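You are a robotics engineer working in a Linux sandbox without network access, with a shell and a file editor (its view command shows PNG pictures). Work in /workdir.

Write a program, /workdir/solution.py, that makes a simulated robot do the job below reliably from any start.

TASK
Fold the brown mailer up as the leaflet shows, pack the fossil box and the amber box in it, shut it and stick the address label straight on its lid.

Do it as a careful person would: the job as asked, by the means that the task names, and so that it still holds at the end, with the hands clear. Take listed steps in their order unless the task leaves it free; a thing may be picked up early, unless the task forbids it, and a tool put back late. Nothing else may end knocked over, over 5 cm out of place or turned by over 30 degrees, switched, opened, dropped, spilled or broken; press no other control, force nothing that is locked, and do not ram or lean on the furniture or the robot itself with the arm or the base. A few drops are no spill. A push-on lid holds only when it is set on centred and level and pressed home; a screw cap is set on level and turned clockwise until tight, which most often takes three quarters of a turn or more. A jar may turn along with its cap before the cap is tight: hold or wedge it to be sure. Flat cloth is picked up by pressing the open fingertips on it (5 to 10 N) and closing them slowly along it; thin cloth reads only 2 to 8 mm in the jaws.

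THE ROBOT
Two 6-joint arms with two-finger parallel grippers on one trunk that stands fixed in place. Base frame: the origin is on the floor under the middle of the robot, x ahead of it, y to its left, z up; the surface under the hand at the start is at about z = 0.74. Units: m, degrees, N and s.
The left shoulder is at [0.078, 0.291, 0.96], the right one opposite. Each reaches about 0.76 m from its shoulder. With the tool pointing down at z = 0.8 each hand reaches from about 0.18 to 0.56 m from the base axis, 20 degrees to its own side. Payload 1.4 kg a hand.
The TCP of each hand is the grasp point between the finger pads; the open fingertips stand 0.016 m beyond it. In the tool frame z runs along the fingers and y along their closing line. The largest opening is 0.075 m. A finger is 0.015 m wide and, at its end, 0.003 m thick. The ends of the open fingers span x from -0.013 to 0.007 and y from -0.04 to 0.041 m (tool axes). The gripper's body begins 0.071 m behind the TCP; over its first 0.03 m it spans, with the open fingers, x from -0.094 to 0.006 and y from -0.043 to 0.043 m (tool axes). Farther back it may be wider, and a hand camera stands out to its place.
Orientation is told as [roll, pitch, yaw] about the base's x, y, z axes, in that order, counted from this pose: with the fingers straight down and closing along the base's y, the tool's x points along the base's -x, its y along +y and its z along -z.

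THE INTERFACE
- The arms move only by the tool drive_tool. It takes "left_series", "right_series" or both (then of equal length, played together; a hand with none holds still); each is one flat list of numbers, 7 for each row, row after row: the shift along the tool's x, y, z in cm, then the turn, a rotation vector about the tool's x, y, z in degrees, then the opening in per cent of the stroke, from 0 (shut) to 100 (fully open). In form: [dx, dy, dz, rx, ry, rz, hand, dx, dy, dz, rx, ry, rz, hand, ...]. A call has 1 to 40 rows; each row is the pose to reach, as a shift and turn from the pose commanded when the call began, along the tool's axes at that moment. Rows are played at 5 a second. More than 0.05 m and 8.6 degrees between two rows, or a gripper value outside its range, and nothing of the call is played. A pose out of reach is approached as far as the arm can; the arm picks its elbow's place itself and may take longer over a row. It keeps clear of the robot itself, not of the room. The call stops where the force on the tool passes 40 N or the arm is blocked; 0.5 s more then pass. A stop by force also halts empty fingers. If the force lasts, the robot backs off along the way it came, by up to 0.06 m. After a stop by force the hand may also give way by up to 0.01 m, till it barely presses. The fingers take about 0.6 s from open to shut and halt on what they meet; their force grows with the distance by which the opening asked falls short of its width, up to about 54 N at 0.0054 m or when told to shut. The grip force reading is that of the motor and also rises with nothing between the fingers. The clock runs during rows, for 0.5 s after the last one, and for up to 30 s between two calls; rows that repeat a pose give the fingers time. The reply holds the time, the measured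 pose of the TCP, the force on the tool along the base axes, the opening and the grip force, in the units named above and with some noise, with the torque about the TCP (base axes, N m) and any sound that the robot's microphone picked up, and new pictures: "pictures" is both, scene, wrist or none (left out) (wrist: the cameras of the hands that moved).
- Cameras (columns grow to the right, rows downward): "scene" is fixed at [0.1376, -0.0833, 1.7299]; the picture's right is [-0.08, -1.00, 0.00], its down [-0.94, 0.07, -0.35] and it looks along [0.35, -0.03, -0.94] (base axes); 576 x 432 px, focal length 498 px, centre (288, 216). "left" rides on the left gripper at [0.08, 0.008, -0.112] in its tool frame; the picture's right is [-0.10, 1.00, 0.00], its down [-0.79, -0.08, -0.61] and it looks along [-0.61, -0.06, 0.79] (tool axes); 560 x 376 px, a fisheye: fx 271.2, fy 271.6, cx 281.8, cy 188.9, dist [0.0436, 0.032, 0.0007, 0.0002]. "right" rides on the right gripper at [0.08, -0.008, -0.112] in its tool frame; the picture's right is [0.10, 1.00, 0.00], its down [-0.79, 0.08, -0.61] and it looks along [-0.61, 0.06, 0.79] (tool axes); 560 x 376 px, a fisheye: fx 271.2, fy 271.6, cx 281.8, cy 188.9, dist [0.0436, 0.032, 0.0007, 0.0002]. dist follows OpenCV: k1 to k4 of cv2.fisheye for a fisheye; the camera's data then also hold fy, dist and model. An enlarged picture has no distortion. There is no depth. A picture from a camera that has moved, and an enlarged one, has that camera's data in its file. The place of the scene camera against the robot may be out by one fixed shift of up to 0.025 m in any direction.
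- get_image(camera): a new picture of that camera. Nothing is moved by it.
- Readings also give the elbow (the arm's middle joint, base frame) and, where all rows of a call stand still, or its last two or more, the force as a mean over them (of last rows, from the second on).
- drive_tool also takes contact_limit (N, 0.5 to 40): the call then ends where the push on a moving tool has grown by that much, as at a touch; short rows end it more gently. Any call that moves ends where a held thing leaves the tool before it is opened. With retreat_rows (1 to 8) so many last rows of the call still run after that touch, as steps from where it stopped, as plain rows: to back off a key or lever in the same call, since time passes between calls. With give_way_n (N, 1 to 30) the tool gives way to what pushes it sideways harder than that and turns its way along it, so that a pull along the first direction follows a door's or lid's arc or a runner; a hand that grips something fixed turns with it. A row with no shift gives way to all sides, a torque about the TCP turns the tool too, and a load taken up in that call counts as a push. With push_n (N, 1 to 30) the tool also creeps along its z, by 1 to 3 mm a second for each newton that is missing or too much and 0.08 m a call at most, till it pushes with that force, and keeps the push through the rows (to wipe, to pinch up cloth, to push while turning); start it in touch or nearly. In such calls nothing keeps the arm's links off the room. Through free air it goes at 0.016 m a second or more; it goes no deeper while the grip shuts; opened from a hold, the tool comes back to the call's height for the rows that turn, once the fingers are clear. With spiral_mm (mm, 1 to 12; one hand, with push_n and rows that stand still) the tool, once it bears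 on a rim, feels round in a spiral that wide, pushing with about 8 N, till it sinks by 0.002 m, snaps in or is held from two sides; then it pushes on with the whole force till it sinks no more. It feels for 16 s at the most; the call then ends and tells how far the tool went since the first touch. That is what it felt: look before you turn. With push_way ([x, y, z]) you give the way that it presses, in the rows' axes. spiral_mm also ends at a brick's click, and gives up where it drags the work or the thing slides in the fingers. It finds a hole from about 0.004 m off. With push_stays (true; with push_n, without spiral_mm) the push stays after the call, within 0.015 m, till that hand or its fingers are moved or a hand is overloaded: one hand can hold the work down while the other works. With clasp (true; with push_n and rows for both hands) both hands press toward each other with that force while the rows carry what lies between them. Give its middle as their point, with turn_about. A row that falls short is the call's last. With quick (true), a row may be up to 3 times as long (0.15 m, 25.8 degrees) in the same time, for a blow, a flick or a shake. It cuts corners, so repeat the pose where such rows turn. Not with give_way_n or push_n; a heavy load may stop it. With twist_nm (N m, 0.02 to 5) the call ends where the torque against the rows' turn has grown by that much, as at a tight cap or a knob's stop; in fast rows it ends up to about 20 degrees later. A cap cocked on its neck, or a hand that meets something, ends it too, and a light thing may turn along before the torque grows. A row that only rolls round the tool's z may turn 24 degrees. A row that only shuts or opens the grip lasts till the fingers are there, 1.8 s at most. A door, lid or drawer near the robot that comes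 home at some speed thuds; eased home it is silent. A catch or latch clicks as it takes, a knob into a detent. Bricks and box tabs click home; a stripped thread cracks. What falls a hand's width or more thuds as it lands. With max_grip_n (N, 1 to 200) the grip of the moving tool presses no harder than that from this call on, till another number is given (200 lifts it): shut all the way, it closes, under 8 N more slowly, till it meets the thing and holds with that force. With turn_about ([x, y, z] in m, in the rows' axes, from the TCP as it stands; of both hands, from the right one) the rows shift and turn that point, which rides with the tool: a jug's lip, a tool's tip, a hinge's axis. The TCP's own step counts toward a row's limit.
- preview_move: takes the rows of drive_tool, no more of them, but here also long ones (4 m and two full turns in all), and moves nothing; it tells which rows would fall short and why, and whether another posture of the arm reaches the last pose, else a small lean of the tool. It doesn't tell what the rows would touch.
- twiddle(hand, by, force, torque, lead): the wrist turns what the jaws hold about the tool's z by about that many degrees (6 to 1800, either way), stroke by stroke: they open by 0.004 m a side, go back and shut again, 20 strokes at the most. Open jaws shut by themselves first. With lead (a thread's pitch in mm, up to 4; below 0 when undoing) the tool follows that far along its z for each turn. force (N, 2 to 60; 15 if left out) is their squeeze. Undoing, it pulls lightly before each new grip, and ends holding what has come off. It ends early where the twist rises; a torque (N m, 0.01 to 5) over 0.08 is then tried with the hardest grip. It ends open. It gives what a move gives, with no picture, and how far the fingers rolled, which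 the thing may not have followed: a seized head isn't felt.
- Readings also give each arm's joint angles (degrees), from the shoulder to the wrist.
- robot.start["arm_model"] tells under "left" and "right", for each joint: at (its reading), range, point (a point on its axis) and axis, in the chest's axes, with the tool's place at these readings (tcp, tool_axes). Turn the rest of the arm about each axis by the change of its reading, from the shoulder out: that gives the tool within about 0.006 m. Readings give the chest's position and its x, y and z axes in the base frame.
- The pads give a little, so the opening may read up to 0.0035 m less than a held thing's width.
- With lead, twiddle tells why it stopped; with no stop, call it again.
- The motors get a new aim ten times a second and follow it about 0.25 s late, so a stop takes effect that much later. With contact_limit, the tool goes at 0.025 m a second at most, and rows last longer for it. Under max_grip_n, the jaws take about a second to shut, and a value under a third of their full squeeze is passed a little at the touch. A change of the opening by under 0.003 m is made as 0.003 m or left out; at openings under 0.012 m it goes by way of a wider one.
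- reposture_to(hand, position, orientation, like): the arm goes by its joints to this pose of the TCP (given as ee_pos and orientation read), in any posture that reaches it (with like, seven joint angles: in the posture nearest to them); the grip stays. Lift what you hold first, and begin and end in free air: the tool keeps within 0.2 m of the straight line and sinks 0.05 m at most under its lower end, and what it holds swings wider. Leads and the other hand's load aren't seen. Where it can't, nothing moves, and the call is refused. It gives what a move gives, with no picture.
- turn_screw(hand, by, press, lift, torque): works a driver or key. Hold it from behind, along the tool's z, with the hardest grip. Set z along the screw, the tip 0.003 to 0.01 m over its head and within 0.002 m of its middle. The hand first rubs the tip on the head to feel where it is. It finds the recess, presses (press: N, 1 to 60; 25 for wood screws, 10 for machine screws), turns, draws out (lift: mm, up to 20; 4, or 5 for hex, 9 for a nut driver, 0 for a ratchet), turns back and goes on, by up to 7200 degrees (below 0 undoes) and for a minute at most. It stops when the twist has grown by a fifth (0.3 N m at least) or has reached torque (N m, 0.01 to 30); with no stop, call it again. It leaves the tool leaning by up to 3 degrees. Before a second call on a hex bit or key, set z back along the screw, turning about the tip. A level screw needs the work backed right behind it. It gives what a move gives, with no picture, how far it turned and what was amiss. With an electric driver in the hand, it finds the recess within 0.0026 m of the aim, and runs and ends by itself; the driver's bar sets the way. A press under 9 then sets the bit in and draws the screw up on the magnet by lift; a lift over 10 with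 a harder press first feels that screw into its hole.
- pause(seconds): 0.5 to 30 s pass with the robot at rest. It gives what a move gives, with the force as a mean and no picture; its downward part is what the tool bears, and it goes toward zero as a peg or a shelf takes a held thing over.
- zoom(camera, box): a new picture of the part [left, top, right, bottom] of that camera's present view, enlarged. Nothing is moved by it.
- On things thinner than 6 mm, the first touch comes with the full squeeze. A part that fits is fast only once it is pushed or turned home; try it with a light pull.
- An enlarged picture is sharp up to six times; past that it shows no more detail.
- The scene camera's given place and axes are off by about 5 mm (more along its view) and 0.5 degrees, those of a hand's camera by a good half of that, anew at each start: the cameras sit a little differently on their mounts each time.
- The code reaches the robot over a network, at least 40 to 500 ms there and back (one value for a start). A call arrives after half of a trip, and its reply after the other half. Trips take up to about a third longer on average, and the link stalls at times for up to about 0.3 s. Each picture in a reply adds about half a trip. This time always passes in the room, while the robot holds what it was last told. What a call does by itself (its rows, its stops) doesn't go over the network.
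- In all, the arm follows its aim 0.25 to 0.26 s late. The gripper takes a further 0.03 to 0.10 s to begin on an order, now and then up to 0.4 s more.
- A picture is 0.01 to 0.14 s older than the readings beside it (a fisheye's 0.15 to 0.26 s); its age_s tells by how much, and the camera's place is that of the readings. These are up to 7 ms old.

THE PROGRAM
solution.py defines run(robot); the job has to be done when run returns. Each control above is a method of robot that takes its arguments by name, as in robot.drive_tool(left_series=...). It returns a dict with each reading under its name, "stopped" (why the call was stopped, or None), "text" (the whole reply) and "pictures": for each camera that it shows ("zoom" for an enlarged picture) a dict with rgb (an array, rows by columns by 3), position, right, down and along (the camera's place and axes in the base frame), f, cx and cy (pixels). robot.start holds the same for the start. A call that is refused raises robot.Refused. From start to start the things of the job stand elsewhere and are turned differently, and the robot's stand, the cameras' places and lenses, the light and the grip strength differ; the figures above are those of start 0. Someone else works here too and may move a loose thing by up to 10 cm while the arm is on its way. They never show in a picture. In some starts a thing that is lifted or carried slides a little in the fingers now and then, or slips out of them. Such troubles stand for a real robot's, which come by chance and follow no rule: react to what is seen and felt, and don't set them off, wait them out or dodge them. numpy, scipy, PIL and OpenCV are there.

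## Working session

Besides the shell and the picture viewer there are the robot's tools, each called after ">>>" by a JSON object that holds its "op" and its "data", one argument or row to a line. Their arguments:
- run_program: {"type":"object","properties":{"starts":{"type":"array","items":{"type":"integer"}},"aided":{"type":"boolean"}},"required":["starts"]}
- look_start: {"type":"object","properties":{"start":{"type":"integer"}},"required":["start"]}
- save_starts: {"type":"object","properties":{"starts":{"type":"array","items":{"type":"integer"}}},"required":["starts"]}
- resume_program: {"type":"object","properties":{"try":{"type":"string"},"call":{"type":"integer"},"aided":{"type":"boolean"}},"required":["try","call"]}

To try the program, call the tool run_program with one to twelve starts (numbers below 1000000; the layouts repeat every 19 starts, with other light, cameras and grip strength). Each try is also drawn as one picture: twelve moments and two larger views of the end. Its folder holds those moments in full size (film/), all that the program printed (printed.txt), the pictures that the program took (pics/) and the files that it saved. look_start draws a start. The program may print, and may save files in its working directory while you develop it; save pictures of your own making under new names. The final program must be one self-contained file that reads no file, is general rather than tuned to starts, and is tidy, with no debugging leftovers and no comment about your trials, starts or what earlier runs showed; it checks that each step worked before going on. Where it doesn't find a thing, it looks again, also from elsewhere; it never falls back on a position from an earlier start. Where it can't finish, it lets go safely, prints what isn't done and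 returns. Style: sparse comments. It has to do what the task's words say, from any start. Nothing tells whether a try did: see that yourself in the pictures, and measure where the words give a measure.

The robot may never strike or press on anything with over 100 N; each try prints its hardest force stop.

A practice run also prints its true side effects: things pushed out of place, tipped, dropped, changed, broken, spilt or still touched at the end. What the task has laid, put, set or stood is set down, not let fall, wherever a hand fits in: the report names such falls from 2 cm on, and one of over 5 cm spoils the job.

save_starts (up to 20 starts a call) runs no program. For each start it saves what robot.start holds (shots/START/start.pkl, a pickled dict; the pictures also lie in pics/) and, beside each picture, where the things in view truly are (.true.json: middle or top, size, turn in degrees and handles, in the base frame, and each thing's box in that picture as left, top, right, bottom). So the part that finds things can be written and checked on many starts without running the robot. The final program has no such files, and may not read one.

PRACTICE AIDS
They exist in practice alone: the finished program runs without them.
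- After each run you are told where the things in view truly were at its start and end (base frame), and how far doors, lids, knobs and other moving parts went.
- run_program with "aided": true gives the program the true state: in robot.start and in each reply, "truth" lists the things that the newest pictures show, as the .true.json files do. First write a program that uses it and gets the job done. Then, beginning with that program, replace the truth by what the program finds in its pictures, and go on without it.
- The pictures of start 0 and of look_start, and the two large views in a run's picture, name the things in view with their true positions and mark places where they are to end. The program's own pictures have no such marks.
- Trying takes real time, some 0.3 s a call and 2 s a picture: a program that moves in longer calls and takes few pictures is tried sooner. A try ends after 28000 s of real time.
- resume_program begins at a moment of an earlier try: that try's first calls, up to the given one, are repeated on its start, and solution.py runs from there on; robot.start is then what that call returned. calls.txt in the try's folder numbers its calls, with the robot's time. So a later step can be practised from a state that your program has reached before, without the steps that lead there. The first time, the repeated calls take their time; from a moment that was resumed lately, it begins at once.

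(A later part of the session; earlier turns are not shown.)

>>> {"op": "run_program", "data": {
  "starts": [2014,2015,2016,2017,2018,2019,2020,2021,2022,2023,2024,2025]
}}

```text
start 2014: the program ran to its end; ended at 1544 s after 524 calls; force stops 0; side effects: none; picture: runs/105_start2014/film.png
truly, at the start (base frame, m): brown mailer middle [0.432, -0.033, 0.741], turned -110.0 degrees; fossil box middle [0.532, 0.252, 0.753], turned -103.0 degrees; brown mailer inside top [0.436, -0.034, 0.743], turned -110.0 degrees; amber box middle [0.438, 0.273, 0.753], turned -103.0 degrees; address label middle [0.471, -0.367, 0.815], turned -55.0 degrees; brown mailer right front ear middle [0.319, -0.105, 0.741], turned to -0.0 degrees (shut 90.0, open 0.0); brown mailer left front ear middle [0.39, 0.095, 0.741], turned to -0.0 degrees (shut 90.0, open 0.0); brown mailer front wall middle [0.354, -0.005, 0.741], turned to 0.0 degrees (shut 90.0, open 0.0); brown mailer right outer wall middle [0.394, -0.141, 0.741], turned to -0.0 degrees (shut 90.0, open 0.0); brown mailer right wall top middle [0.383, -0.172, 0.741], turned to 0.0 degrees (shut 90.0, open 0.0); brown mailer right inner wall middle [0.372, -0.203, 0.741], turned to 0.0 degrees (shut 90.0, open 0.0); brown mailer left outer wall middle [0.471, 0.076, 0.741], turned to -0.0 degrees (shut 90.0, open 0.0); brown mailer left wall top middle [0.482, 0.107, 0.741], turned to 0.0 degrees (shut 90.0, open 0.0); brown mailer left inner wall middle [0.493, 0.138, 0.741], turned to 0.0 degrees (shut 90.0, open 0.0); brown mailer right back ear middle [0.474, -0.16, 0.741], turned to 0.0 degrees (shut 90.0, open 0.0); swap tray middle [0.485, 0.262, 0.746], turned -103.0 degrees
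truly, at the end (base frame, m): brown mailer middle [0.389, -0.007, 0.741], turned -60.0 degrees; address label middle [0.406, -0.022, 0.8], turned -60.0 degrees; label feeder middle [0.508, -0.341, 0.777], turned -55.0 degrees
truly, parts that move: brown mailer right front ear turns from 90 (shut) to 0 (open) degrees: -0 at the start, -0 to 145.7 on the way, 89.5 at the end; brown mailer left front ear turns from 90 (shut) to 0 (open) degrees: -0 at the start, -2.3 to 144.5 on the way, 89.5 at the end; brown mailer front wall turns from 90 (shut) to 0 (open) degrees: 0 at the start, 0 to 97.2 on the way, 89.3 at the end; brown mailer right outer wall turns from 90 (shut) to 0 (open) degrees: -0 at the start, -0 to 90.5 on the way, 89.6 at the end; brown mailer right wall top turns from 90 (shut) to 0 (open) degrees: 0 at the start, -0.2 to 98.9 on the way, 81.3 at the end; brown mailer right inner wall turns from 90 (shut) to 0 (open) degrees: 0 at the start, -4.3 to 111.3 on the way, 97.9 at the end; brown mailer left outer wall turns from 90 (shut) to 0 (open) degrees: -0 at the start, -0 to 90.4 on the way, 89.6 at the end; brown mailer left wall top turns from 90 (shut) to 0 (open) degrees: 0 at the start, 0 to 98.9 on the way, 81.2 at the end
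The mailer is folded, packed, shut and labelled.

start 2015: the program ran to its end; ended at 1633 s after 491 calls; force stops 0; side effects: none; picture: runs/105_start2015/film.png
truly, at the start (base frame, m): brown mailer middle [0.402, 0.004, 0.741], turned -125.0 degrees; fossil box middle [0.434, 0.348, 0.753], turned 109.0 degrees; brown mailer inside top [0.405, 0.002, 0.743], turned -125.0 degrees; amber box middle [0.525, 0.379, 0.753], turned 109.0 degrees; address label middle [0.468, -0.306, 0.815], turned -56.0 degrees; brown mailer right front ear middle [0.274, -0.035, 0.741], turned to -0.0 degrees (shut 90.0, open 0.0); brown mailer right wall top middle [0.317, -0.117, 0.741], turned to 0.0 degrees (shut 90.0, open 0.0); brown mailer right inner wall middle [0.298, -0.143, 0.741], turned to 0.0 degrees (shut 90.0, open 0.0); brown mailer right outer wall middle [0.336, -0.09, 0.741], turned to -0.0 degrees (shut 90.0, open 0.0); brown mailer left front ear middle [0.396, 0.139, 0.741], turned to -0.0 degrees (shut 90.0, open 0.0); swap tray middle [0.48, 0.363, 0.746], turned 109.0 degrees; brown mailer right back ear middle [0.408, -0.13, 0.741], turned to 0.0 degrees (shut 90.0, open 0.0); brown mailer left inner wall middle [0.506, 0.152, 0.741], turned to 0.0 degrees (shut 90.0, open 0.0); brown mailer front wall middle [0.334, 0.052, 0.741], turned to 0.0 degrees (shut 90.0, open 0.0); brown mailer left wall top middle [0.487, 0.126, 0.741], turned to 0.0 degrees (shut 90.0, open 0.0); brown mailer left outer wall middle [0.469, 0.099, 0.741], turned to -0.0 degrees (shut 90.0, open 0.0)
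truly, at the end (base frame, m): brown mailer middle [0.407, 0.01, 0.741], turned -61.0 degrees; address label middle [0.421, -0.005, 0.8], turned -61.0 degrees; swap tray middle [0.478, 0.368, 0.746], turned 106.0 degrees
truly, parts that move: brown mailer right front ear turns from 90 (shut) to 0 (open) degrees: -0 at the start, -1.5 to 147.3 on the way, 89.5 at the end; brown mailer right wall top turns from 90 (shut) to 0 (open) degrees: 0 at the start, 0 to 98.9 on the way, 81.6 at the end; brown mailer right inner wall turns from 90 (shut) to 0 (open) degrees: 0 at the start, -4.3 to 113.3 on the way, 97.7 at the end; brown mailer right outer wall turns from 90 (shut) to 0 (open) degrees: -0 at the start, -0 to 90.4 on the way, 89.6 at the end; brown mailer left front ear turns from 90 (shut) to 0 (open) degrees: -0 at the start, -0 to 146.4 on the way, 89.5 at the end; brown mailer right back ear turns from 90 (shut) to 0 (open) degrees: 0 at the start, -24.6 to 155.1 on the way, 89.5 at the end; brown mailer left inner wall turns from 90 (shut) to 0 (open) degrees: 0 at the start, -2.4 to 111.5 on the way, 98.4 at the end; brown mailer front wall turns from 90 (shut) to 0 (open) degrees: 0 at the start, 0 to 96.4 on the way, 89.4 at the end
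The mailer is folded, packed, shut and labelled.

start 2016: the program ran to its end; ended at 1697 s after 533 calls; force stops 0; side effects: none; picture: runs/105_start2016/film.png
truly, at the start (base frame, m): brown mailer middle [0.372, 0.057, 0.741], turned -115.0 degrees; fossil box middle [0.441, 0.336, 0.753], turned -99.0 degrees; brown mailer inside top [0.376, 0.055, 0.743], turned -115.0 degrees; amber box middle [0.346, 0.351, 0.753], turned -99.0 degrees; address label middle [0.432, -0.24, 0.815], turned -81.0 degrees; brown mailer right front ear middle [0.253, -0.005, 0.741], turned to -0.0 degrees (shut 90.0, open 0.0); brown mailer right outer wall middle [0.324, -0.048, 0.741], turned to -0.0 degrees (shut 90.0, open 0.0); brown mailer right wall top middle [0.31, -0.078, 0.741], turned to 0.0 degrees (shut 90.0, open 0.0); brown mailer right inner wall middle [0.296, -0.107, 0.741], turned to 0.0 degrees (shut 90.0, open 0.0); brown mailer right back ear middle [0.402, -0.074, 0.741], turned to 0.0 degrees (shut 90.0, open 0.0); brown mailer front wall middle [0.297, 0.092, 0.741], turned to 0.0 degrees (shut 90.0, open 0.0); brown mailer back wall middle [0.448, 0.021, 0.741], turned to -0.0 degrees (shut 90.0, open 0.0); brown mailer left front ear middle [0.342, 0.187, 0.741], turned to -0.0 degrees (shut 90.0, open 0.0); brown mailer right lid wing middle [0.482, -0.1, 0.741], turned to 0.0 degrees (shut 90.0, open 0.0); swap tray middle [0.394, 0.343, 0.746], turned -99.0 degrees; brown mailer left wall top middle [0.435, 0.191, 0.741], turned to 0.0 degrees (shut 90.0, open 0.0)
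truly, at the end (base frame, m): address label middle [0.431, 0.045, 0.8], turned -60.0 degrees; swap tray middle [0.394, 0.344, 0.746], turned -99.0 degrees; yellow t-shirt middle [0.606, -0.475, 0.785], its own corners (two of the hem, then the upper outer ends) [[0.604, -0.538, 0.747], [0.601, -0.486, 0.746], [0.702, -0.419, 0.746], [0.523, -0.524, 0.746]], the middle of its top edge [0.63, -0.422, 0.761], 16% lying open
truly, parts that move: brown mailer right front ear turns from 90 (shut) to 0 (open) degrees: -0 at the start, -0 to 144.4 on the way, 89.5 at the end; brown mailer right outer wall turns from 90 (shut) to 0 (open) degrees: -0 at the start, -0 to 90.5 on the way, 89.6 at the end; brown mailer right wall top turns from 90 (shut) to 0 (open) degrees: 0 at the start, -0.2 to 99 on the way, 86.5 at the end; brown mailer right inner wall turns from 90 (shut) to 0 (open) degrees: 0 at the start, -4.8 to 109.7 on the way, 93.7 at the end; brown mailer right back ear turns from 90 (shut) to 0 (open) degrees: 0 at the start, -27.1 to 159.3 on the way, 89.5 at the end; brown mailer front wall turns from 90 (shut) to 0 (open) degrees: 0 at the start, 0 to 95.8 on the way, 89.4 at the end; brown mailer back wall turns from 90 (shut) to 0 (open) degrees: -0 at the start, -0 to 147.5 on the way, 91.1 at the end; brown mailer left front ear turns from 90 (shut) to 0 (open) degrees: -0 at the start, -3.8 to 153.1 on the way, 89.5 at the end
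The mailer is folded, packed, shut and labelled.

start 2017: the program ran to its end; ended at 1465 s after 468 calls; force stops 0; side effects: none; picture: runs/105_start2017/film.png
truly, at the start (base frame, m): brown mailer middle [0.395, -0.011, 0.741], turned -62.0 degrees; fossil box middle [0.474, 0.287, 0.753], turned 103.0 degrees; brown mailer inside top [0.399, -0.009, 0.743], turned -62.0 degrees; amber box middle [0.568, 0.308, 0.753], turned 103.0 degrees; address label middle [0.524, -0.32, 0.815], turned -125.0 degrees; brown mailer front wall middle [0.322, -0.05, 0.741], turned to 0.0 degrees (shut 90.0, open 0.0); brown mailer right front ear middle [0.372, -0.143, 0.741], turned to -0.0 degrees (shut 90.0, open 0.0); brown mailer right outer wall middle [0.449, -0.113, 0.741], turned to -0.0 degrees (shut 90.0, open 0.0); brown mailer left front ear middle [0.273, 0.044, 0.741], turned to -0.0 degrees (shut 90.0, open 0.0); brown mailer right wall top middle [0.464, -0.142, 0.741], turned to 0.0 degrees (shut 90.0, open 0.0); brown mailer right inner wall middle [0.48, -0.171, 0.741], turned to 0.0 degrees (shut 90.0, open 0.0); brown mailer left outer wall middle [0.341, 0.091, 0.741], turned to -0.0 degrees (shut 90.0, open 0.0); brown mailer back wall middle [0.469, 0.028, 0.741], turned to -0.0 degrees (shut 90.0, open 0.0); brown mailer right back ear middle [0.517, -0.067, 0.741], turned to 0.0 degrees (shut 90.0, open 0.0); brown mailer left wall top middle [0.326, 0.12, 0.741], turned to 0.0 degrees (shut 90.0, open 0.0); brown mailer left back ear middle [0.418, 0.121, 0.741], turned to 0.0 degrees (shut 90.0, open 0.0)
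truly, at the end (base frame, m): brown mailer middle [0.403, 0.038, 0.741], turned -60.0 degrees; address label middle [0.419, 0.026, 0.8], turned -60.0 degrees
truly, parts that move: brown mailer front wall turns from 90 (shut) to 0 (open) degrees: 0 at the start, 0 to 94.9 on the way, 89.3 at the end; brown mailer right front ear turns from 90 (shut) to 0 (open) degrees: -0 at the start, -0 to 148.8 on the way, 89.5 at the end; brown mailer right outer wall turns from 90 (shut) to 0 (open) degrees: -0 at the start, -0 to 90.5 on the way, 89.6 at the end; brown mailer left front ear turns from 90 (shut) to 0 (open) degrees: -0 at the start, -2 to 143.6 on the way, 89.5 at the end; brown mailer right wall top turns from 90 (shut) to 0 (open) degrees: 0 at the start, -0.1 to 98.9 on the way, 80.8 at the end; brown mailer right inner wall turns from 90 (shut) to 0 (open) degrees: 0 at the start, -3.4 to 114.4 on the way, 98.4 at the end; brown mailer left outer wall turns from 90 (shut) to 0 (open) degrees: -0 at the start, -0 to 90.4 on the way, 89.6 at the end; brown mailer back wall turns from 90 (shut) to 0 (open) degrees: -0 at the start, -0 to 145.3 on the way, 91.1 at the end
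The mailer is folded, packed, shut and labelled.

start 2018: the program ran to its end; ended at 1393 s after 500 calls; force stops 0; side effects: none; picture: runs/105_start2018/film.png
truly, at the start (base frame, m): brown mailer middle [0.25, 0.08, 0.741], turned -114.0 degrees; fossil box middle [0.328, 0.365, 0.753], turned 96.0 degrees; brown mailer inside top [0.254, 0.078, 0.743], turned -114.0 degrees; amber box middle [0.423, 0.376, 0.753], turned 96.0 degrees; address label middle [0.345, -0.302, 0.815], turned -98.0 degrees; brown mailer right back ear middle [0.281, -0.051, 0.741], turned to 0.0 degrees (shut 90.0, open 0.0); brown mailer right outer wall middle [0.203, -0.026, 0.741], turned to -0.0 degrees (shut 90.0, open 0.0); brown mailer right wall top middle [0.189, -0.056, 0.741], turned to 0.0 degrees (shut 90.0, open 0.0); brown mailer right lid wing middle [0.362, -0.076, 0.741], turned to 0.0 degrees (shut 90.0, open 0.0); brown mailer back wall middle [0.326, 0.045, 0.741], turned to -0.0 degrees (shut 90.0, open 0.0); brown mailer right inner wall middle [0.176, -0.085, 0.741], turned to 0.0 degrees (shut 90.0, open 0.0); brown mailer lid middle [0.401, 0.012, 0.741], turned to -0.0 degrees (shut 90.0, open 0.0); brown mailer right front ear middle [0.132, 0.017, 0.741], turned to -0.0 degrees (shut 90.0, open 0.0); brown mailer front wall middle [0.174, 0.114, 0.741], turned to 0.0 degrees (shut 90.0, open 0.0); swap tray middle [0.375, 0.37, 0.746], turned 96.0 degrees; brown mailer tuck flap middle [0.472, -0.02, 0.741], turned to -0.0 degrees (shut 90.0, open 0.0)
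truly, at the end (base frame, m): brown mailer middle [0.405, 0.019, 0.741], turned -60.0 degrees; address label middle [0.42, 0.009, 0.8], turned -60.0 degrees; swap tray middle [0.375, 0.37, 0.746], turned 96.0 degrees; label feeder middle [0.39, -0.308, 0.777], turned -98.0 degrees; yellow t-shirt middle [0.556, -0.475, 0.785], its own corners (two of the hem, then the upper outer ends) [[0.554, -0.538, 0.747], [0.551, -0.486, 0.746], [0.652, -0.419, 0.746], [0.473, -0.524, 0.746]], the middle of its top edge [0.58, -0.422, 0.761], 16% lying open; washing trug middle [0.56, -0.477, 0.775], turned -90.0 degrees
truly, parts that move: brown mailer right back ear turns from 90 (shut) to 0 (open) degrees: 0 at the start, -20.4 to 151.2 on the way, 89.5 at the end; brown mailer right outer wall turns from 90 (shut) to 0 (open) degrees: -0 at the start, -0 to 90.4 on the way, 89.6 at the end; brown mailer right wall top turns from 90 (shut) to 0 (open) degrees: 0 at the start, 0 to 98.8 on the way, 80.9 at the end; brown mailer right lid wing turns from 90 (shut) to 0 (open) degrees: 0 at the start, 0 to 155.4 on the way, 93 at the end; brown mailer back wall turns from 90 (shut) to 0 (open) degrees: -0 at the start, -0 to 145.1 on the way, 91 at the end; brown mailer right inner wall turns from 90 (shut) to 0 (open) degrees: 0 at the start, -3.3 to 110.4 on the way, 98.3 at the end; brown mailer lid turns from 90 (shut) to 0 (open) degrees: -0 at the start, -7.4 to 91.5 on the way, 91.5 at the end; brown mailer right front ear turns from 90 (shut) to 0 (open) degrees: -0 at the start, -1.4 to 147.9 on the way, 89.5 at the end
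The mailer is folded, packed, shut and labelled.

start 2019: the program ran to its end; ended at 1525 s after 470 calls; force stops 0; side effects: none; picture: runs/105_start2019/film.png
truly, at the start (base frame, m): brown mailer middle [0.4, -0.051, 0.741], turned -121.0 degrees; fossil box middle [0.503, 0.306, 0.753], turned -79.0 degrees; brown mailer inside top [0.403, -0.053, 0.743], turned -121.0 degrees; amber box middle [0.409, 0.287, 0.753], turned -79.0 degrees; address label middle [0.451, -0.375, 0.815], turned -85.0 degrees; brown mailer right front ear middle [0.275, -0.1, 0.741], turned to -0.0 degrees (shut 90.0, open 0.0); brown mailer right outer wall middle [0.341, -0.15, 0.741], turned to -0.0 degrees (shut 90.0, open 0.0); brown mailer right wall top middle [0.324, -0.178, 0.741], turned to 0.0 degrees (shut 90.0, open 0.0); brown mailer left front ear middle [0.384, 0.082, 0.741], turned to -0.0 degrees (shut 90.0, open 0.0); brown mailer right inner wall middle [0.307, -0.206, 0.741], turned to 0.0 degrees (shut 90.0, open 0.0); brown mailer front wall middle [0.328, -0.008, 0.741], turned to 0.0 degrees (shut 90.0, open 0.0); brown mailer right back ear middle [0.416, -0.184, 0.741], turned to 0.0 degrees (shut 90.0, open 0.0); brown mailer left outer wall middle [0.459, 0.048, 0.741], turned to -0.0 degrees (shut 90.0, open 0.0); brown mailer left wall top middle [0.476, 0.077, 0.741], turned to 0.0 degrees (shut 90.0, open 0.0); brown mailer left inner wall middle [0.492, 0.104, 0.741], turned to 0.0 degrees (shut 90.0, open 0.0); swap tray middle [0.456, 0.297, 0.746], turned -79.0 degrees
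truly, at the end (base frame, m): brown mailer middle [0.41, 0.018, 0.741], turned -60.0 degrees; address label middle [0.425, 0.006, 0.8], turned -60.0 degrees; label feeder middle [0.496, -0.371, 0.777], turned -85.0 degrees; swap tray middle [0.456, 0.297, 0.746], turned -79.0 degrees
truly, parts that move: brown mailer right front ear turns from 90 (shut) to 0 (open) degrees: -0 at the start, -3.4 to 149.1 on the way, 89.5 at the end; brown mailer right outer wall turns from 90 (shut) to 0 (open) degrees: -0 at the start, -0 to 90.4 on the way, 89.6 at the end; brown mailer right wall top turns from 90 (shut) to 0 (open) degrees: 0 at the start, 0 to 99 on the way, 83.7 at the end; brown mailer left front ear turns from 90 (shut) to 0 (open) degrees: -0 at the start, -0 to 142.4 on the way, 89.5 at the end; brown mailer right inner wall turns from 90 (shut) to 0 (open) degrees: 0 at the start, -3.7 to 112.2 on the way, 96.6 at the end; brown mailer front wall turns from 90 (shut) to 0 (open) degrees: 0 at the start, 0 to 95.4 on the way, 89.4 at the end; brown mailer right back ear turns from 90 (shut) to 0 (open) degrees: 0 at the start, -21.6 to 151.6 on the way, 89.5 at the end; brown mailer left outer wall turns from 90 (shut) to 0 (open) degrees: -0 at the start, -0 to 90.4 on the way, 89.6 at the end
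The mailer is folded, packed, shut and labelled.

start 2020: the program ran to its end; ended at 1575 s after 496 calls; force stops 0; side effects: none; picture: runs/105_start2020/film.png
truly, at the start (base frame, m): brown mailer middle [0.313, 0.094, 0.741], turned -62.0 degrees; fossil box middle [0.307, 0.371, 0.753], turned 81.0 degrees; brown mailer inside top [0.316, 0.096, 0.743], turned -62.0 degrees; amber box middle [0.402, 0.355, 0.753], turned 81.0 degrees; address label middle [0.344, -0.268, 0.815], turned -69.0 degrees; brown mailer right front ear middle [0.291, -0.038, 0.741], turned to -0.0 degrees (shut 90.0, open 0.0); brown mailer front wall middle [0.239, 0.055, 0.741], turned to 0.0 degrees (shut 90.0, open 0.0); brown mailer right outer wall middle [0.367, -0.008, 0.741], turned to -0.0 degrees (shut 90.0, open 0.0); brown mailer right wall top middle [0.383, -0.037, 0.741], turned to 0.0 degrees (shut 90.0, open 0.0); brown mailer right inner wall middle [0.398, -0.065, 0.741], turned to 0.0 degrees (shut 90.0, open 0.0); brown mailer right back ear middle [0.435, 0.04, 0.741], turned to 0.0 degrees (shut 90.0, open 0.0); brown mailer left front ear middle [0.19, 0.149, 0.741], turned to -0.0 degrees (shut 90.0, open 0.0); brown mailer left inner wall middle [0.227, 0.253, 0.741], turned to 0.0 degrees (shut 90.0, open 0.0); brown mailer back wall middle [0.386, 0.134, 0.741], turned to -0.0 degrees (shut 90.0, open 0.0); brown mailer left wall top middle [0.242, 0.225, 0.741], turned to 0.0 degrees (shut 90.0, open 0.0); brown mailer left back ear middle [0.335, 0.226, 0.741], turned to 0.0 degrees (shut 90.0, open 0.0)
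truly, at the end (base frame, m): address label middle [0.441, 0.035, 0.8], turned -62.0 degrees; swap tray middle [0.354, 0.363, 0.746], turned 81.0 degrees; label feeder middle [0.386, -0.252, 0.777], turned -69.0 degrees; yellow t-shirt middle [0.556, -0.475, 0.785], its own corners (two of the hem, then the upper outer ends) [[0.554, -0.538, 0.747], [0.551, -0.486, 0.746], [0.652, -0.419, 0.746], [0.473, -0.524, 0.746]], the middle of its top edge [0.58, -0.422, 0.761], 16% lying open; washing trug middle [0.56, -0.477, 0.775], turned -90.0 degrees
truly, parts that move: brown mailer right front ear turns from 90 (shut) to 0 (open) degrees: -0 at the start, -1.4 to 147.2 on the way, 89.5 at the end; brown mailer front wall turns from 90 (shut) to 0 (open) degrees: 0 at the start, 0 to 95.2 on the way, 89.4 at the end; brown mailer right outer wall turns from 90 (shut) to 0 (open) degrees: -0 at the start, -0 to 90.4 on the way, 89.6 at the end; brown mailer right wall top turns from 90 (shut) to 0 (open) degrees: 0 at the start, 0 to 99.2 on the way, 80.8 at the end; brown mailer right inner wall turns from 90 (shut) to 0 (open) degrees: 0 at the start, -3.9 to 110.6 on the way, 98.4 at the end; brown mailer right back ear turns from 90 (shut) to 0 (open) degrees: 0 at the start, -25 to 148.1 on the way, 89.5 at the end; brown mailer left front ear turns from 90 (shut) to 0 (open) degrees: -0 at the start, -0 to 157.7 on the way, 89.5 at the end; brown mailer left inner wall turns from 90 (shut) to 0 (open) degrees: 0 at the start, -2.7 to 112.9 on the way, 98.1 at the end
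The mailer is folded, packed, shut and labelled.

start 2021: the program ran to its end; ended at 1480 s after 520 calls; force stops 0; side effects: none; picture: runs/105_start2021/film.png
truly, at the start (base frame, m): brown mailer middle [0.242, -0.012, 0.741], turned -76.0 degrees; fossil box middle [0.417, 0.287, 0.753], turned 159.0 degrees; brown mailer inside top [0.246, -0.011, 0.743], turned -76.0 degrees; amber box middle [0.451, 0.376, 0.753], turned 159.0 degrees; address label middle [0.383, -0.359, 0.815], turned -83.0 degrees; brown mailer right back ear middle [0.348, -0.094, 0.741], turned to 0.0 degrees (shut 90.0, open 0.0); brown mailer right outer wall middle [0.271, -0.124, 0.741], turned to -0.0 degrees (shut 90.0, open 0.0); brown mailer right wall top middle [0.279, -0.155, 0.741], turned to 0.0 degrees (shut 90.0, open 0.0); brown mailer right inner wall middle [0.287, -0.187, 0.741], turned to 0.0 degrees (shut 90.0, open 0.0); brown mailer left lid wing middle [0.379, 0.123, 0.741], turned to 0.0 degrees (shut 90.0, open 0.0); brown mailer left back ear middle [0.295, 0.112, 0.741], turned to 0.0 degrees (shut 90.0, open 0.0); brown mailer right lid wing middle [0.427, -0.063, 0.741], turned to 0.0 degrees (shut 90.0, open 0.0); brown mailer right front ear middle [0.189, -0.135, 0.741], turned to -0.0 degrees (shut 90.0, open 0.0); brown mailer back wall middle [0.323, 0.009, 0.741], turned to -0.0 degrees (shut 90.0, open 0.0); brown mailer left inner wall middle [0.197, 0.163, 0.741], turned to 0.0 degrees (shut 90.0, open 0.0); brown mailer left wall top middle [0.205, 0.132, 0.741], turned to 0.0 degrees (shut 90.0, open 0.0)
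truly, at the end (base frame, m): address label middle [0.426, 0.027, 0.8], turned -60.0 degrees; label feeder middle [0.428, -0.354, 0.777], turned -83.0 degrees; yellow t-shirt middle [0.556, -0.525, 0.785], its own corners (two of the hem, then the upper outer ends) [[0.554, -0.588, 0.747], [0.551, -0.536, 0.746], [0.652, -0.469, 0.746], [0.473, -0.574, 0.746]], the middle of its top edge [0.58, -0.472, 0.761], 16% lying open; swap tray middle [0.434, 0.332, 0.746], turned 159.0 degrees; washing trug middle [0.56, -0.527, 0.775], turned -90.0 degrees
truly, parts that move: brown mailer right back ear turns from 90 (shut) to 0 (open) degrees: 0 at the start, -19.9 to 164.9 on the way, 89.5 at the end; brown mailer right outer wall turns from 90 (shut) to 0 (open) degrees: -0 at the start, -0 to 90.5 on the way, 89.6 at the end; brown mailer right wall top turns from 90 (shut) to 0 (open) degrees: 0 at the start, -0.2 to 99.1 on the way, 81.5 at the end; brown mailer right inner wall turns from 90 (shut) to 0 (open) degrees: 0 at the start, -3.5 to 113.9 on the way, 97.7 at the end; brown mailer left lid wing turns from 90 (shut) to 0 (open) degrees: 0 at the start, 0 to 150.3 on the way, 89.8 at the end; brown mailer left back ear turns from 90 (shut) to 0 (open) degrees: 0 at the start, -19.9 to 150.2 on the way, 89.5 at the end; brown mailer right lid wing turns from 90 (shut) to 0 (open) degrees: 0 at the start, -4.8 to 154.9 on the way, 92.7 at the end; brown mailer right front ear turns from 90 (shut) to 0 (open) degrees: -0 at the start, -0 to 143.8 on the way, 89.5 at the end
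The mailer is folded, packed, shut and labelled.

start 2022: the program ran to its end; ended at 1371 s after 490 calls; force stops 0; side effects: none; picture: runs/105_start2022/film.png
truly, at the start (base frame, m): brown mailer middle [0.336, -0.003, 0.741], turned -83.0 degrees; fossil box middle [0.473, 0.338, 0.753], turned 25.0 degrees; brown mailer inside top [0.34, -0.003, 0.743], turned -83.0 degrees; amber box middle [0.513, 0.251, 0.753], turned 25.0 degrees; address label middle [0.447, -0.294, 0.815], turned -124.0 degrees; brown mailer right front ear middle [0.268, -0.119, 0.741], turned to -0.0 degrees (shut 90.0, open 0.0); brown mailer front wall middle [0.254, -0.013, 0.741], turned to 0.0 degrees (shut 90.0, open 0.0); brown mailer right outer wall middle [0.35, -0.118, 0.741], turned to -0.0 degrees (shut 90.0, open 0.0); brown mailer right wall top middle [0.354, -0.151, 0.741], turned to 0.0 degrees (shut 90.0, open 0.0); brown mailer right inner wall middle [0.358, -0.183, 0.741], turned to 0.0 degrees (shut 90.0, open 0.0); brown mailer right back ear middle [0.431, -0.099, 0.741], turned to 0.0 degrees (shut 90.0, open 0.0); brown mailer left front ear middle [0.242, 0.092, 0.741], turned to -0.0 degrees (shut 90.0, open 0.0); brown mailer back wall middle [0.419, 0.007, 0.741], turned to -0.0 degrees (shut 90.0, open 0.0); brown mailer left outer wall middle [0.322, 0.111, 0.741], turned to -0.0 degrees (shut 90.0, open 0.0); brown mailer left wall top middle [0.318, 0.144, 0.741], turned to 0.0 degrees (shut 90.0, open 0.0); brown mailer left back ear middle [0.405, 0.112, 0.741], turned to 0.0 degrees (shut 90.0, open 0.0)
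truly, at the end (base frame, m): brown mailer middle [0.407, 0.021, 0.741], turned -59.0 degrees; address label middle [0.419, 0.008, 0.8], turned -59.0 degrees; label feeder middle [0.484, -0.319, 0.777], turned -124.0 degrees; yellow t-shirt middle [0.606, -0.525, 0.785], its own corners (two of the hem, then the upper outer ends) [[0.604, -0.588, 0.747], [0.601, -0.536, 0.746], [0.702, -0.469, 0.746], [0.523, -0.574, 0.746]], the middle of its top edge [0.63, -0.472, 0.761], 16% lying open
truly, parts that move: brown mailer right front ear turns from 90 (shut) to 0 (open) degrees: -0 at the start, -0 to 151.8 on the way, 89.5 at the end; brown mailer front wall turns from 90 (shut) to 0 (open) degrees: 0 at the start, 0 to 92 on the way, 89.3 at the end; brown mailer right outer wall turns from 90 (shut) to 0 (open) degrees: -0 at the start, -0 to 90.4 on the way, 89.6 at the end; brown mailer right wall top turns from 90 (shut) to 0 (open) degrees: 0 at the start, -0.2 to 99.2 on the way, 81 at the end; brown mailer right inner wall turns from 90 (shut) to 0 (open) degrees: 0 at the start, -4.9 to 113.1 on the way, 98.2 at the end; brown mailer right back ear turns from 90 (shut) to 0 (open) degrees: 0 at the start, -22.5 to 149.8 on the way, 89.5 at the end; brown mailer left front ear turns from 90 (shut) to 0 (open) degrees: -0 at the start, -3.2 to 158.2 on the way, 89.5 at the end; brown mailer back wall turns from 90 (shut) to 0 (open) degrees: -0 at the start, -0 to 145.9 on the way, 91.1 at the end
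The mailer is folded, packed, shut and labelled.

start 2023: the program ran to its end; ended at 1463 s after 501 calls; force stops 1, the hardest at 50175 N; side effects: swap label feed on the floor; picture: runs/105_start2023/film.png
truly, at the start (base frame, m): brown mailer middle [0.462, 0.128, 0.741], turned -85.0 degrees; fossil box middle [0.604, 0.326, 0.753], turned -169.0 degrees; brown mailer inside top [0.466, 0.129, 0.743], turned -85.0 degrees; amber box middle [0.586, 0.42, 0.753], turned -169.0 degrees; address label middle [0.502, -0.253, 0.815], turned -50.0 degrees; brown mailer right front ear middle [0.388, 0.016, 0.741], turned to -0.0 degrees (shut 90.0, open 0.0); brown mailer front wall middle [0.379, 0.122, 0.741], turned to 0.0 degrees (shut 90.0, open 0.0); brown mailer right wall top middle [0.474, -0.019, 0.741], turned to 0.0 degrees (shut 90.0, open 0.0); brown mailer right inner wall middle [0.476, -0.052, 0.741], turned to 0.0 degrees (shut 90.0, open 0.0); brown mailer right outer wall middle [0.471, 0.013, 0.741], turned to -0.0 degrees (shut 90.0, open 0.0); brown mailer left inner wall middle [0.447, 0.308, 0.741], turned to 0.0 degrees (shut 90.0, open 0.0); label feeder middle [0.537, -0.224, 0.777], turned -50.0 degrees; brown mailer right back ear middle [0.552, 0.029, 0.741], turned to 0.0 degrees (shut 90.0, open 0.0); brown mailer left front ear middle [0.371, 0.228, 0.741], turned to -0.0 degrees (shut 90.0, open 0.0); brown mailer left wall top middle [0.45, 0.276, 0.741], turned to 0.0 degrees (shut 90.0, open 0.0); brown mailer back wall middle [0.545, 0.135, 0.741], turned to -0.0 degrees (shut 90.0, open 0.0)
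truly, at the end (base frame, m): brown mailer middle [0.427, 0.05, 0.741], turned -60.0 degrees; fossil box middle [0.442, 0.028, 0.751], turned -152.0 degrees; amber box middle [0.415, 0.079, 0.751], turned -150.0 degrees; address label middle [0.831, -0.196, 0.741], turned -96.0 degrees
truly, parts that move: brown mailer right front ear turns from 90 (shut) to 0 (open) degrees: -0 at the start, -1.4 to 153.5 on the way, 89.8 at the end; brown mailer front wall turns from 90 (shut) to 0 (open) degrees: 0 at the start, 0 to 95.8 on the way, 89.3 at the end; brown mailer right wall top turns from 90 (shut) to 0 (open) degrees: 0 at the start, 0 to 98.9 on the way, 81.5 at the end; brown mailer right inner wall turns from 90 (shut) to 0 (open) degrees: 0 at the start, -3.2 to 108.8 on the way, 97.7 at the end; brown mailer right outer wall turns from 90 (shut) to 0 (open) degrees: -0 at the start, -0 to 90.5 on the way, 89.6 at the end; brown mailer left inner wall turns from 90 (shut) to 0 (open) degrees: 0 at the start, -2.7 to 113.7 on the way, 98.6 at the end; brown mailer right back ear turns from 90 (shut) to 0 (open) degrees: 0 at the start, -27.8 to 158.1 on the way, 89.5 at the end; brown mailer left front ear turns from 90 (shut) to 0 (open) degrees: -0 at the start, -0 to 147 on the way, 89.5 at the end
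sticking the label on: stopped in row 13 (right hand): the force on the tool passed its limit at 50175 N (the readings are from after the stop); the commanded pose is now the measured one
sticking the label on: the address label is not to be seen
sticking the label on: the address label is not to be seen
Gave up: sticking the label on.
Not done: sticking the label on

start 2024: the program ran to its end; ended at 1470 s after 484 calls; force stops 2, the hardest at 40 N; side effects: none; picture: runs/105_start2024/film.png
truly, at the start (base frame, m): brown mailer middle [0.338, 0.067, 0.741], turned -110.0 degrees; fossil box middle [0.455, 0.383, 0.753], turned -79.0 degrees; brown mailer inside top [0.342, 0.065, 0.743], turned -110.0 degrees; amber box middle [0.361, 0.365, 0.753], turned -79.0 degrees; address label middle [0.397, -0.241, 0.815], turned -89.0 degrees; brown mailer right front ear middle [0.225, -0.005, 0.741], turned to -0.0 degrees (shut 90.0, open 0.0); brown mailer right outer wall middle [0.299, -0.042, 0.741], turned to -0.0 degrees (shut 90.0, open 0.0); brown mailer right wall top middle [0.288, -0.073, 0.741], turned to 0.0 degrees (shut 90.0, open 0.0); brown mailer left front ear middle [0.296, 0.194, 0.741], turned to -0.0 degrees (shut 90.0, open 0.0); brown mailer right inner wall middle [0.277, -0.103, 0.741], turned to 0.0 degrees (shut 90.0, open 0.0); brown mailer front wall middle [0.26, 0.095, 0.741], turned to 0.0 degrees (shut 90.0, open 0.0); brown mailer right back ear middle [0.379, -0.061, 0.741], turned to 0.0 degrees (shut 90.0, open 0.0); brown mailer left inner wall middle [0.399, 0.237, 0.741], turned to 0.0 degrees (shut 90.0, open 0.0); brown mailer left wall top middle [0.388, 0.206, 0.741], turned to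 0.0 degrees (shut 90.0, open 0.0); brown mailer left outer wall middle [0.377, 0.176, 0.741], turned to -0.0 degrees (shut 90.0, open 0.0); brown mailer back wall middle [0.417, 0.039, 0.741], turned to -0.0 degrees (shut 90.0, open 0.0)
truly, at the end (base frame, m): brown mailer middle [0.412, 0.066, 0.741], turned -62.0 degrees; address label middle [0.425, 0.052, 0.8], turned -62.0 degrees; swap tray middle [0.408, 0.374, 0.746], turned -79.0 degrees; yellow t-shirt middle [0.556, -0.475, 0.785], its own corners (two of the hem, then the upper outer ends) [[0.554, -0.538, 0.747], [0.551, -0.486, 0.746], [0.652, -0.419, 0.746], [0.473, -0.524, 0.746]], the middle of its top edge [0.58, -0.422, 0.761], 16% lying open; washing trug middle [0.56, -0.477, 0.775], turned -90.0 degrees
truly, parts that move: brown mailer right front ear turns from 90 (shut) to 0 (open) degrees: -0 at the start, -1.3 to 151.7 on the way, 89.5 at the end; brown mailer right outer wall turns from 90 (shut) to 0 (open) degrees: -0 at the start, -0 to 90.5 on the way, 89.6 at the end; brown mailer right wall top turns from 90 (shut) to 0 (open) degrees: 0 at the start, 0 to 98.6 on the way, 81.1 at the end; brown mailer left front ear turns from 90 (shut) to 0 (open) degrees: -0 at the start, -0 to 148.4 on the way, 89.5 at the end; brown mailer right inner wall turns from 90 (shut) to 0 (open) degrees: 0 at the start, -3.2 to 111.3 on the way, 98.1 at the end; brown mailer front wall turns from 90 (shut) to 0 (open) degrees: 0 at the start, 0 to 93.8 on the way, 89.4 at the end; brown mailer right back ear turns from 90 (shut) to 0 (open) degrees: 0 at the start, -20.9 to 152.9 on the way, 89.5 at the end; brown mailer left inner wall turns from 90 (shut) to 0 (open) degrees: 0 at the start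, -2.5 to 111.4 on the way, 97.7 at the end
The mailer is folded, packed, shut and labelled.

start 2025: the program ran to its end; ended at 1677 s after 524 calls; force stops 0; side effects: none; picture: runs/105_start2025/film.png
truly, at the start (base frame, m): brown mailer middle [0.329, -0.05, 0.741], turned -71.0 degrees; fossil box middle [0.481, 0.287, 0.753], turned 1.0 degrees; brown mailer inside top [0.333, -0.048, 0.743], turned -71.0 degrees; amber box middle [0.483, 0.191, 0.753], turned 1.0 degrees; address label middle [0.415, -0.375, 0.815], turned -83.0 degrees; brown mailer left wall top middle [0.282, 0.091, 0.741], turned to 0.0 degrees (shut 90.0, open 0.0); brown mailer left outer wall middle [0.292, 0.06, 0.741], turned to -0.0 degrees (shut 90.0, open 0.0); brown mailer left inner wall middle [0.271, 0.122, 0.741], turned to 0.0 degrees (shut 90.0, open 0.0); brown mailer left back ear middle [0.373, 0.077, 0.741], turned to 0.0 degrees (shut 90.0, open 0.0); brown mailer right outer wall middle [0.366, -0.159, 0.741], turned to -0.0 degrees (shut 90.0, open 0.0); brown mailer front wall middle [0.25, -0.076, 0.741], turned to 0.0 degrees (shut 90.0, open 0.0); brown mailer left front ear middle [0.217, 0.025, 0.741], turned to -0.0 degrees (shut 90.0, open 0.0); brown mailer right front ear middle [0.285, -0.176, 0.741], turned to -0.0 degrees (shut 90.0, open 0.0); brown mailer left lid wing middle [0.456, 0.094, 0.741], turned to 0.0 degrees (shut 90.0, open 0.0); brown mailer right wall top middle [0.376, -0.19, 0.741], turned to 0.0 degrees (shut 90.0, open 0.0); brown mailer back wall middle [0.408, -0.023, 0.741], turned to -0.0 degrees (shut 90.0, open 0.0)
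truly, at the end (base frame, m): brown mailer middle [0.396, 0.015, 0.741], turned -60.0 degrees; address label middle [0.411, 0.001, 0.8], turned -59.0 degrees; label feeder middle [0.46, -0.37, 0.777], turned -83.0 degrees
truly, parts that move: brown mailer left wall top turns from 90 (shut) to 0 (open) degrees: 0 at the start, 0 to 98.7 on the way, 81.3 at the end; brown mailer left outer wall turns from 90 (shut) to 0 (open) degrees: -0 at the start, -0 to 90.5 on the way, 89.6 at the end; brown mailer left inner wall turns from 90 (shut) to 0 (open) degrees: 0 at the start, -3 to 112.3 on the way, 97.9 at the end; brown mailer left back ear turns from 90 (shut) to 0 (open) degrees: 0 at the start, -22.9 to 154.5 on the way, 89.5 at the end; brown mailer right outer wall turns from 90 (shut) to 0 (open) degrees: -0 at the start, -0 to 90.5 on the way, 89.6 at the end; brown mailer front wall turns from 90 (shut) to 0 (open) degrees: 0 at the start, 0 to 92.6 on the way, 89.4 at the end; brown mailer left front ear turns from 90 (shut) to 0 (open) degrees: -0 at the start, -1.9 to 149.9 on the way, 89.5 at the end; brown mailer right front ear turns from 90 (shut) to 0 (open) degrees: -0 at the start, -0 to 155.7 on the way, 89.5 at the end
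packing the amber box: the amber box is not where it was
The mailer is folded, packed, shut and labelled.
```

```bash
cd /workdir && ls runs/105_start2023 runs/105_start2023/film && tail -30 runs/105_start2023/calls.txt | cut -c1-260; ls runs/105_start2023/pics | tail -30
```

```text
runs/105_start2023:
calls.txt
film
film.png
pics
printed.txt
solution.py

runs/105_start2023/film:
00_0s.png
01_32s.png
02_96s.png
03_154s.png
04_253s.png
05_437s.png
06_730s.png
07_913s.png
08_1061s.png
09_1325s.png
10_1422s.png
11_1463s.png
472 1412.8 s reposture_to
473 1413.9 s reposture_to
474 1418.7 s drive_tool
475 1418.9 s zoom
476 1419.9 s get_image
477 1420.9 s zoom
478 1421.9 s get_image
479 1423.4 s zoom
480 1427.8 s drive_tool
481 1428.0 s get_image
482 1429.5 s get_image
483 1432.6 s drive_tool
484 1432.8 s get_image
485 1434.2 s get_image
486 1439.6 s drive_tool
487 1439.8 s zoom
488 1440.8 s get_image
489 1441.8 s zoom
490 1442.9 s get_image
491 1444.4 s zoom
492 1448.7 s drive_tool
493 1448.9 s get_image
494 1450.3 s get_image
495 1453.4 s drive_tool
496 1453.7 s get_image
497 1455.1 s get_image
498 1460.4 s drive_tool
499 1460.6 s zoom
500 1461.7 s get_image
501 1462.7 s zoom
538_right.json
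538_right.png
540_right.json
540_right.png
541_right.json
541_right.png
543_zoom.json
543_zoom.png
544_scene.json
544_scene.png
545_zoom.json
545_zoom.png
546_scene.json
546_scene.png
547_zoom.json
547_zoom.png
549_right.json
549_right.png
550_right.json
550_right.png
552_right.json
552_right.png
553_right.json
553_right.png
555_zoom.json
555_zoom.png
556_scene.json
556_scene.png
557_zoom.json
557_zoom.png
```

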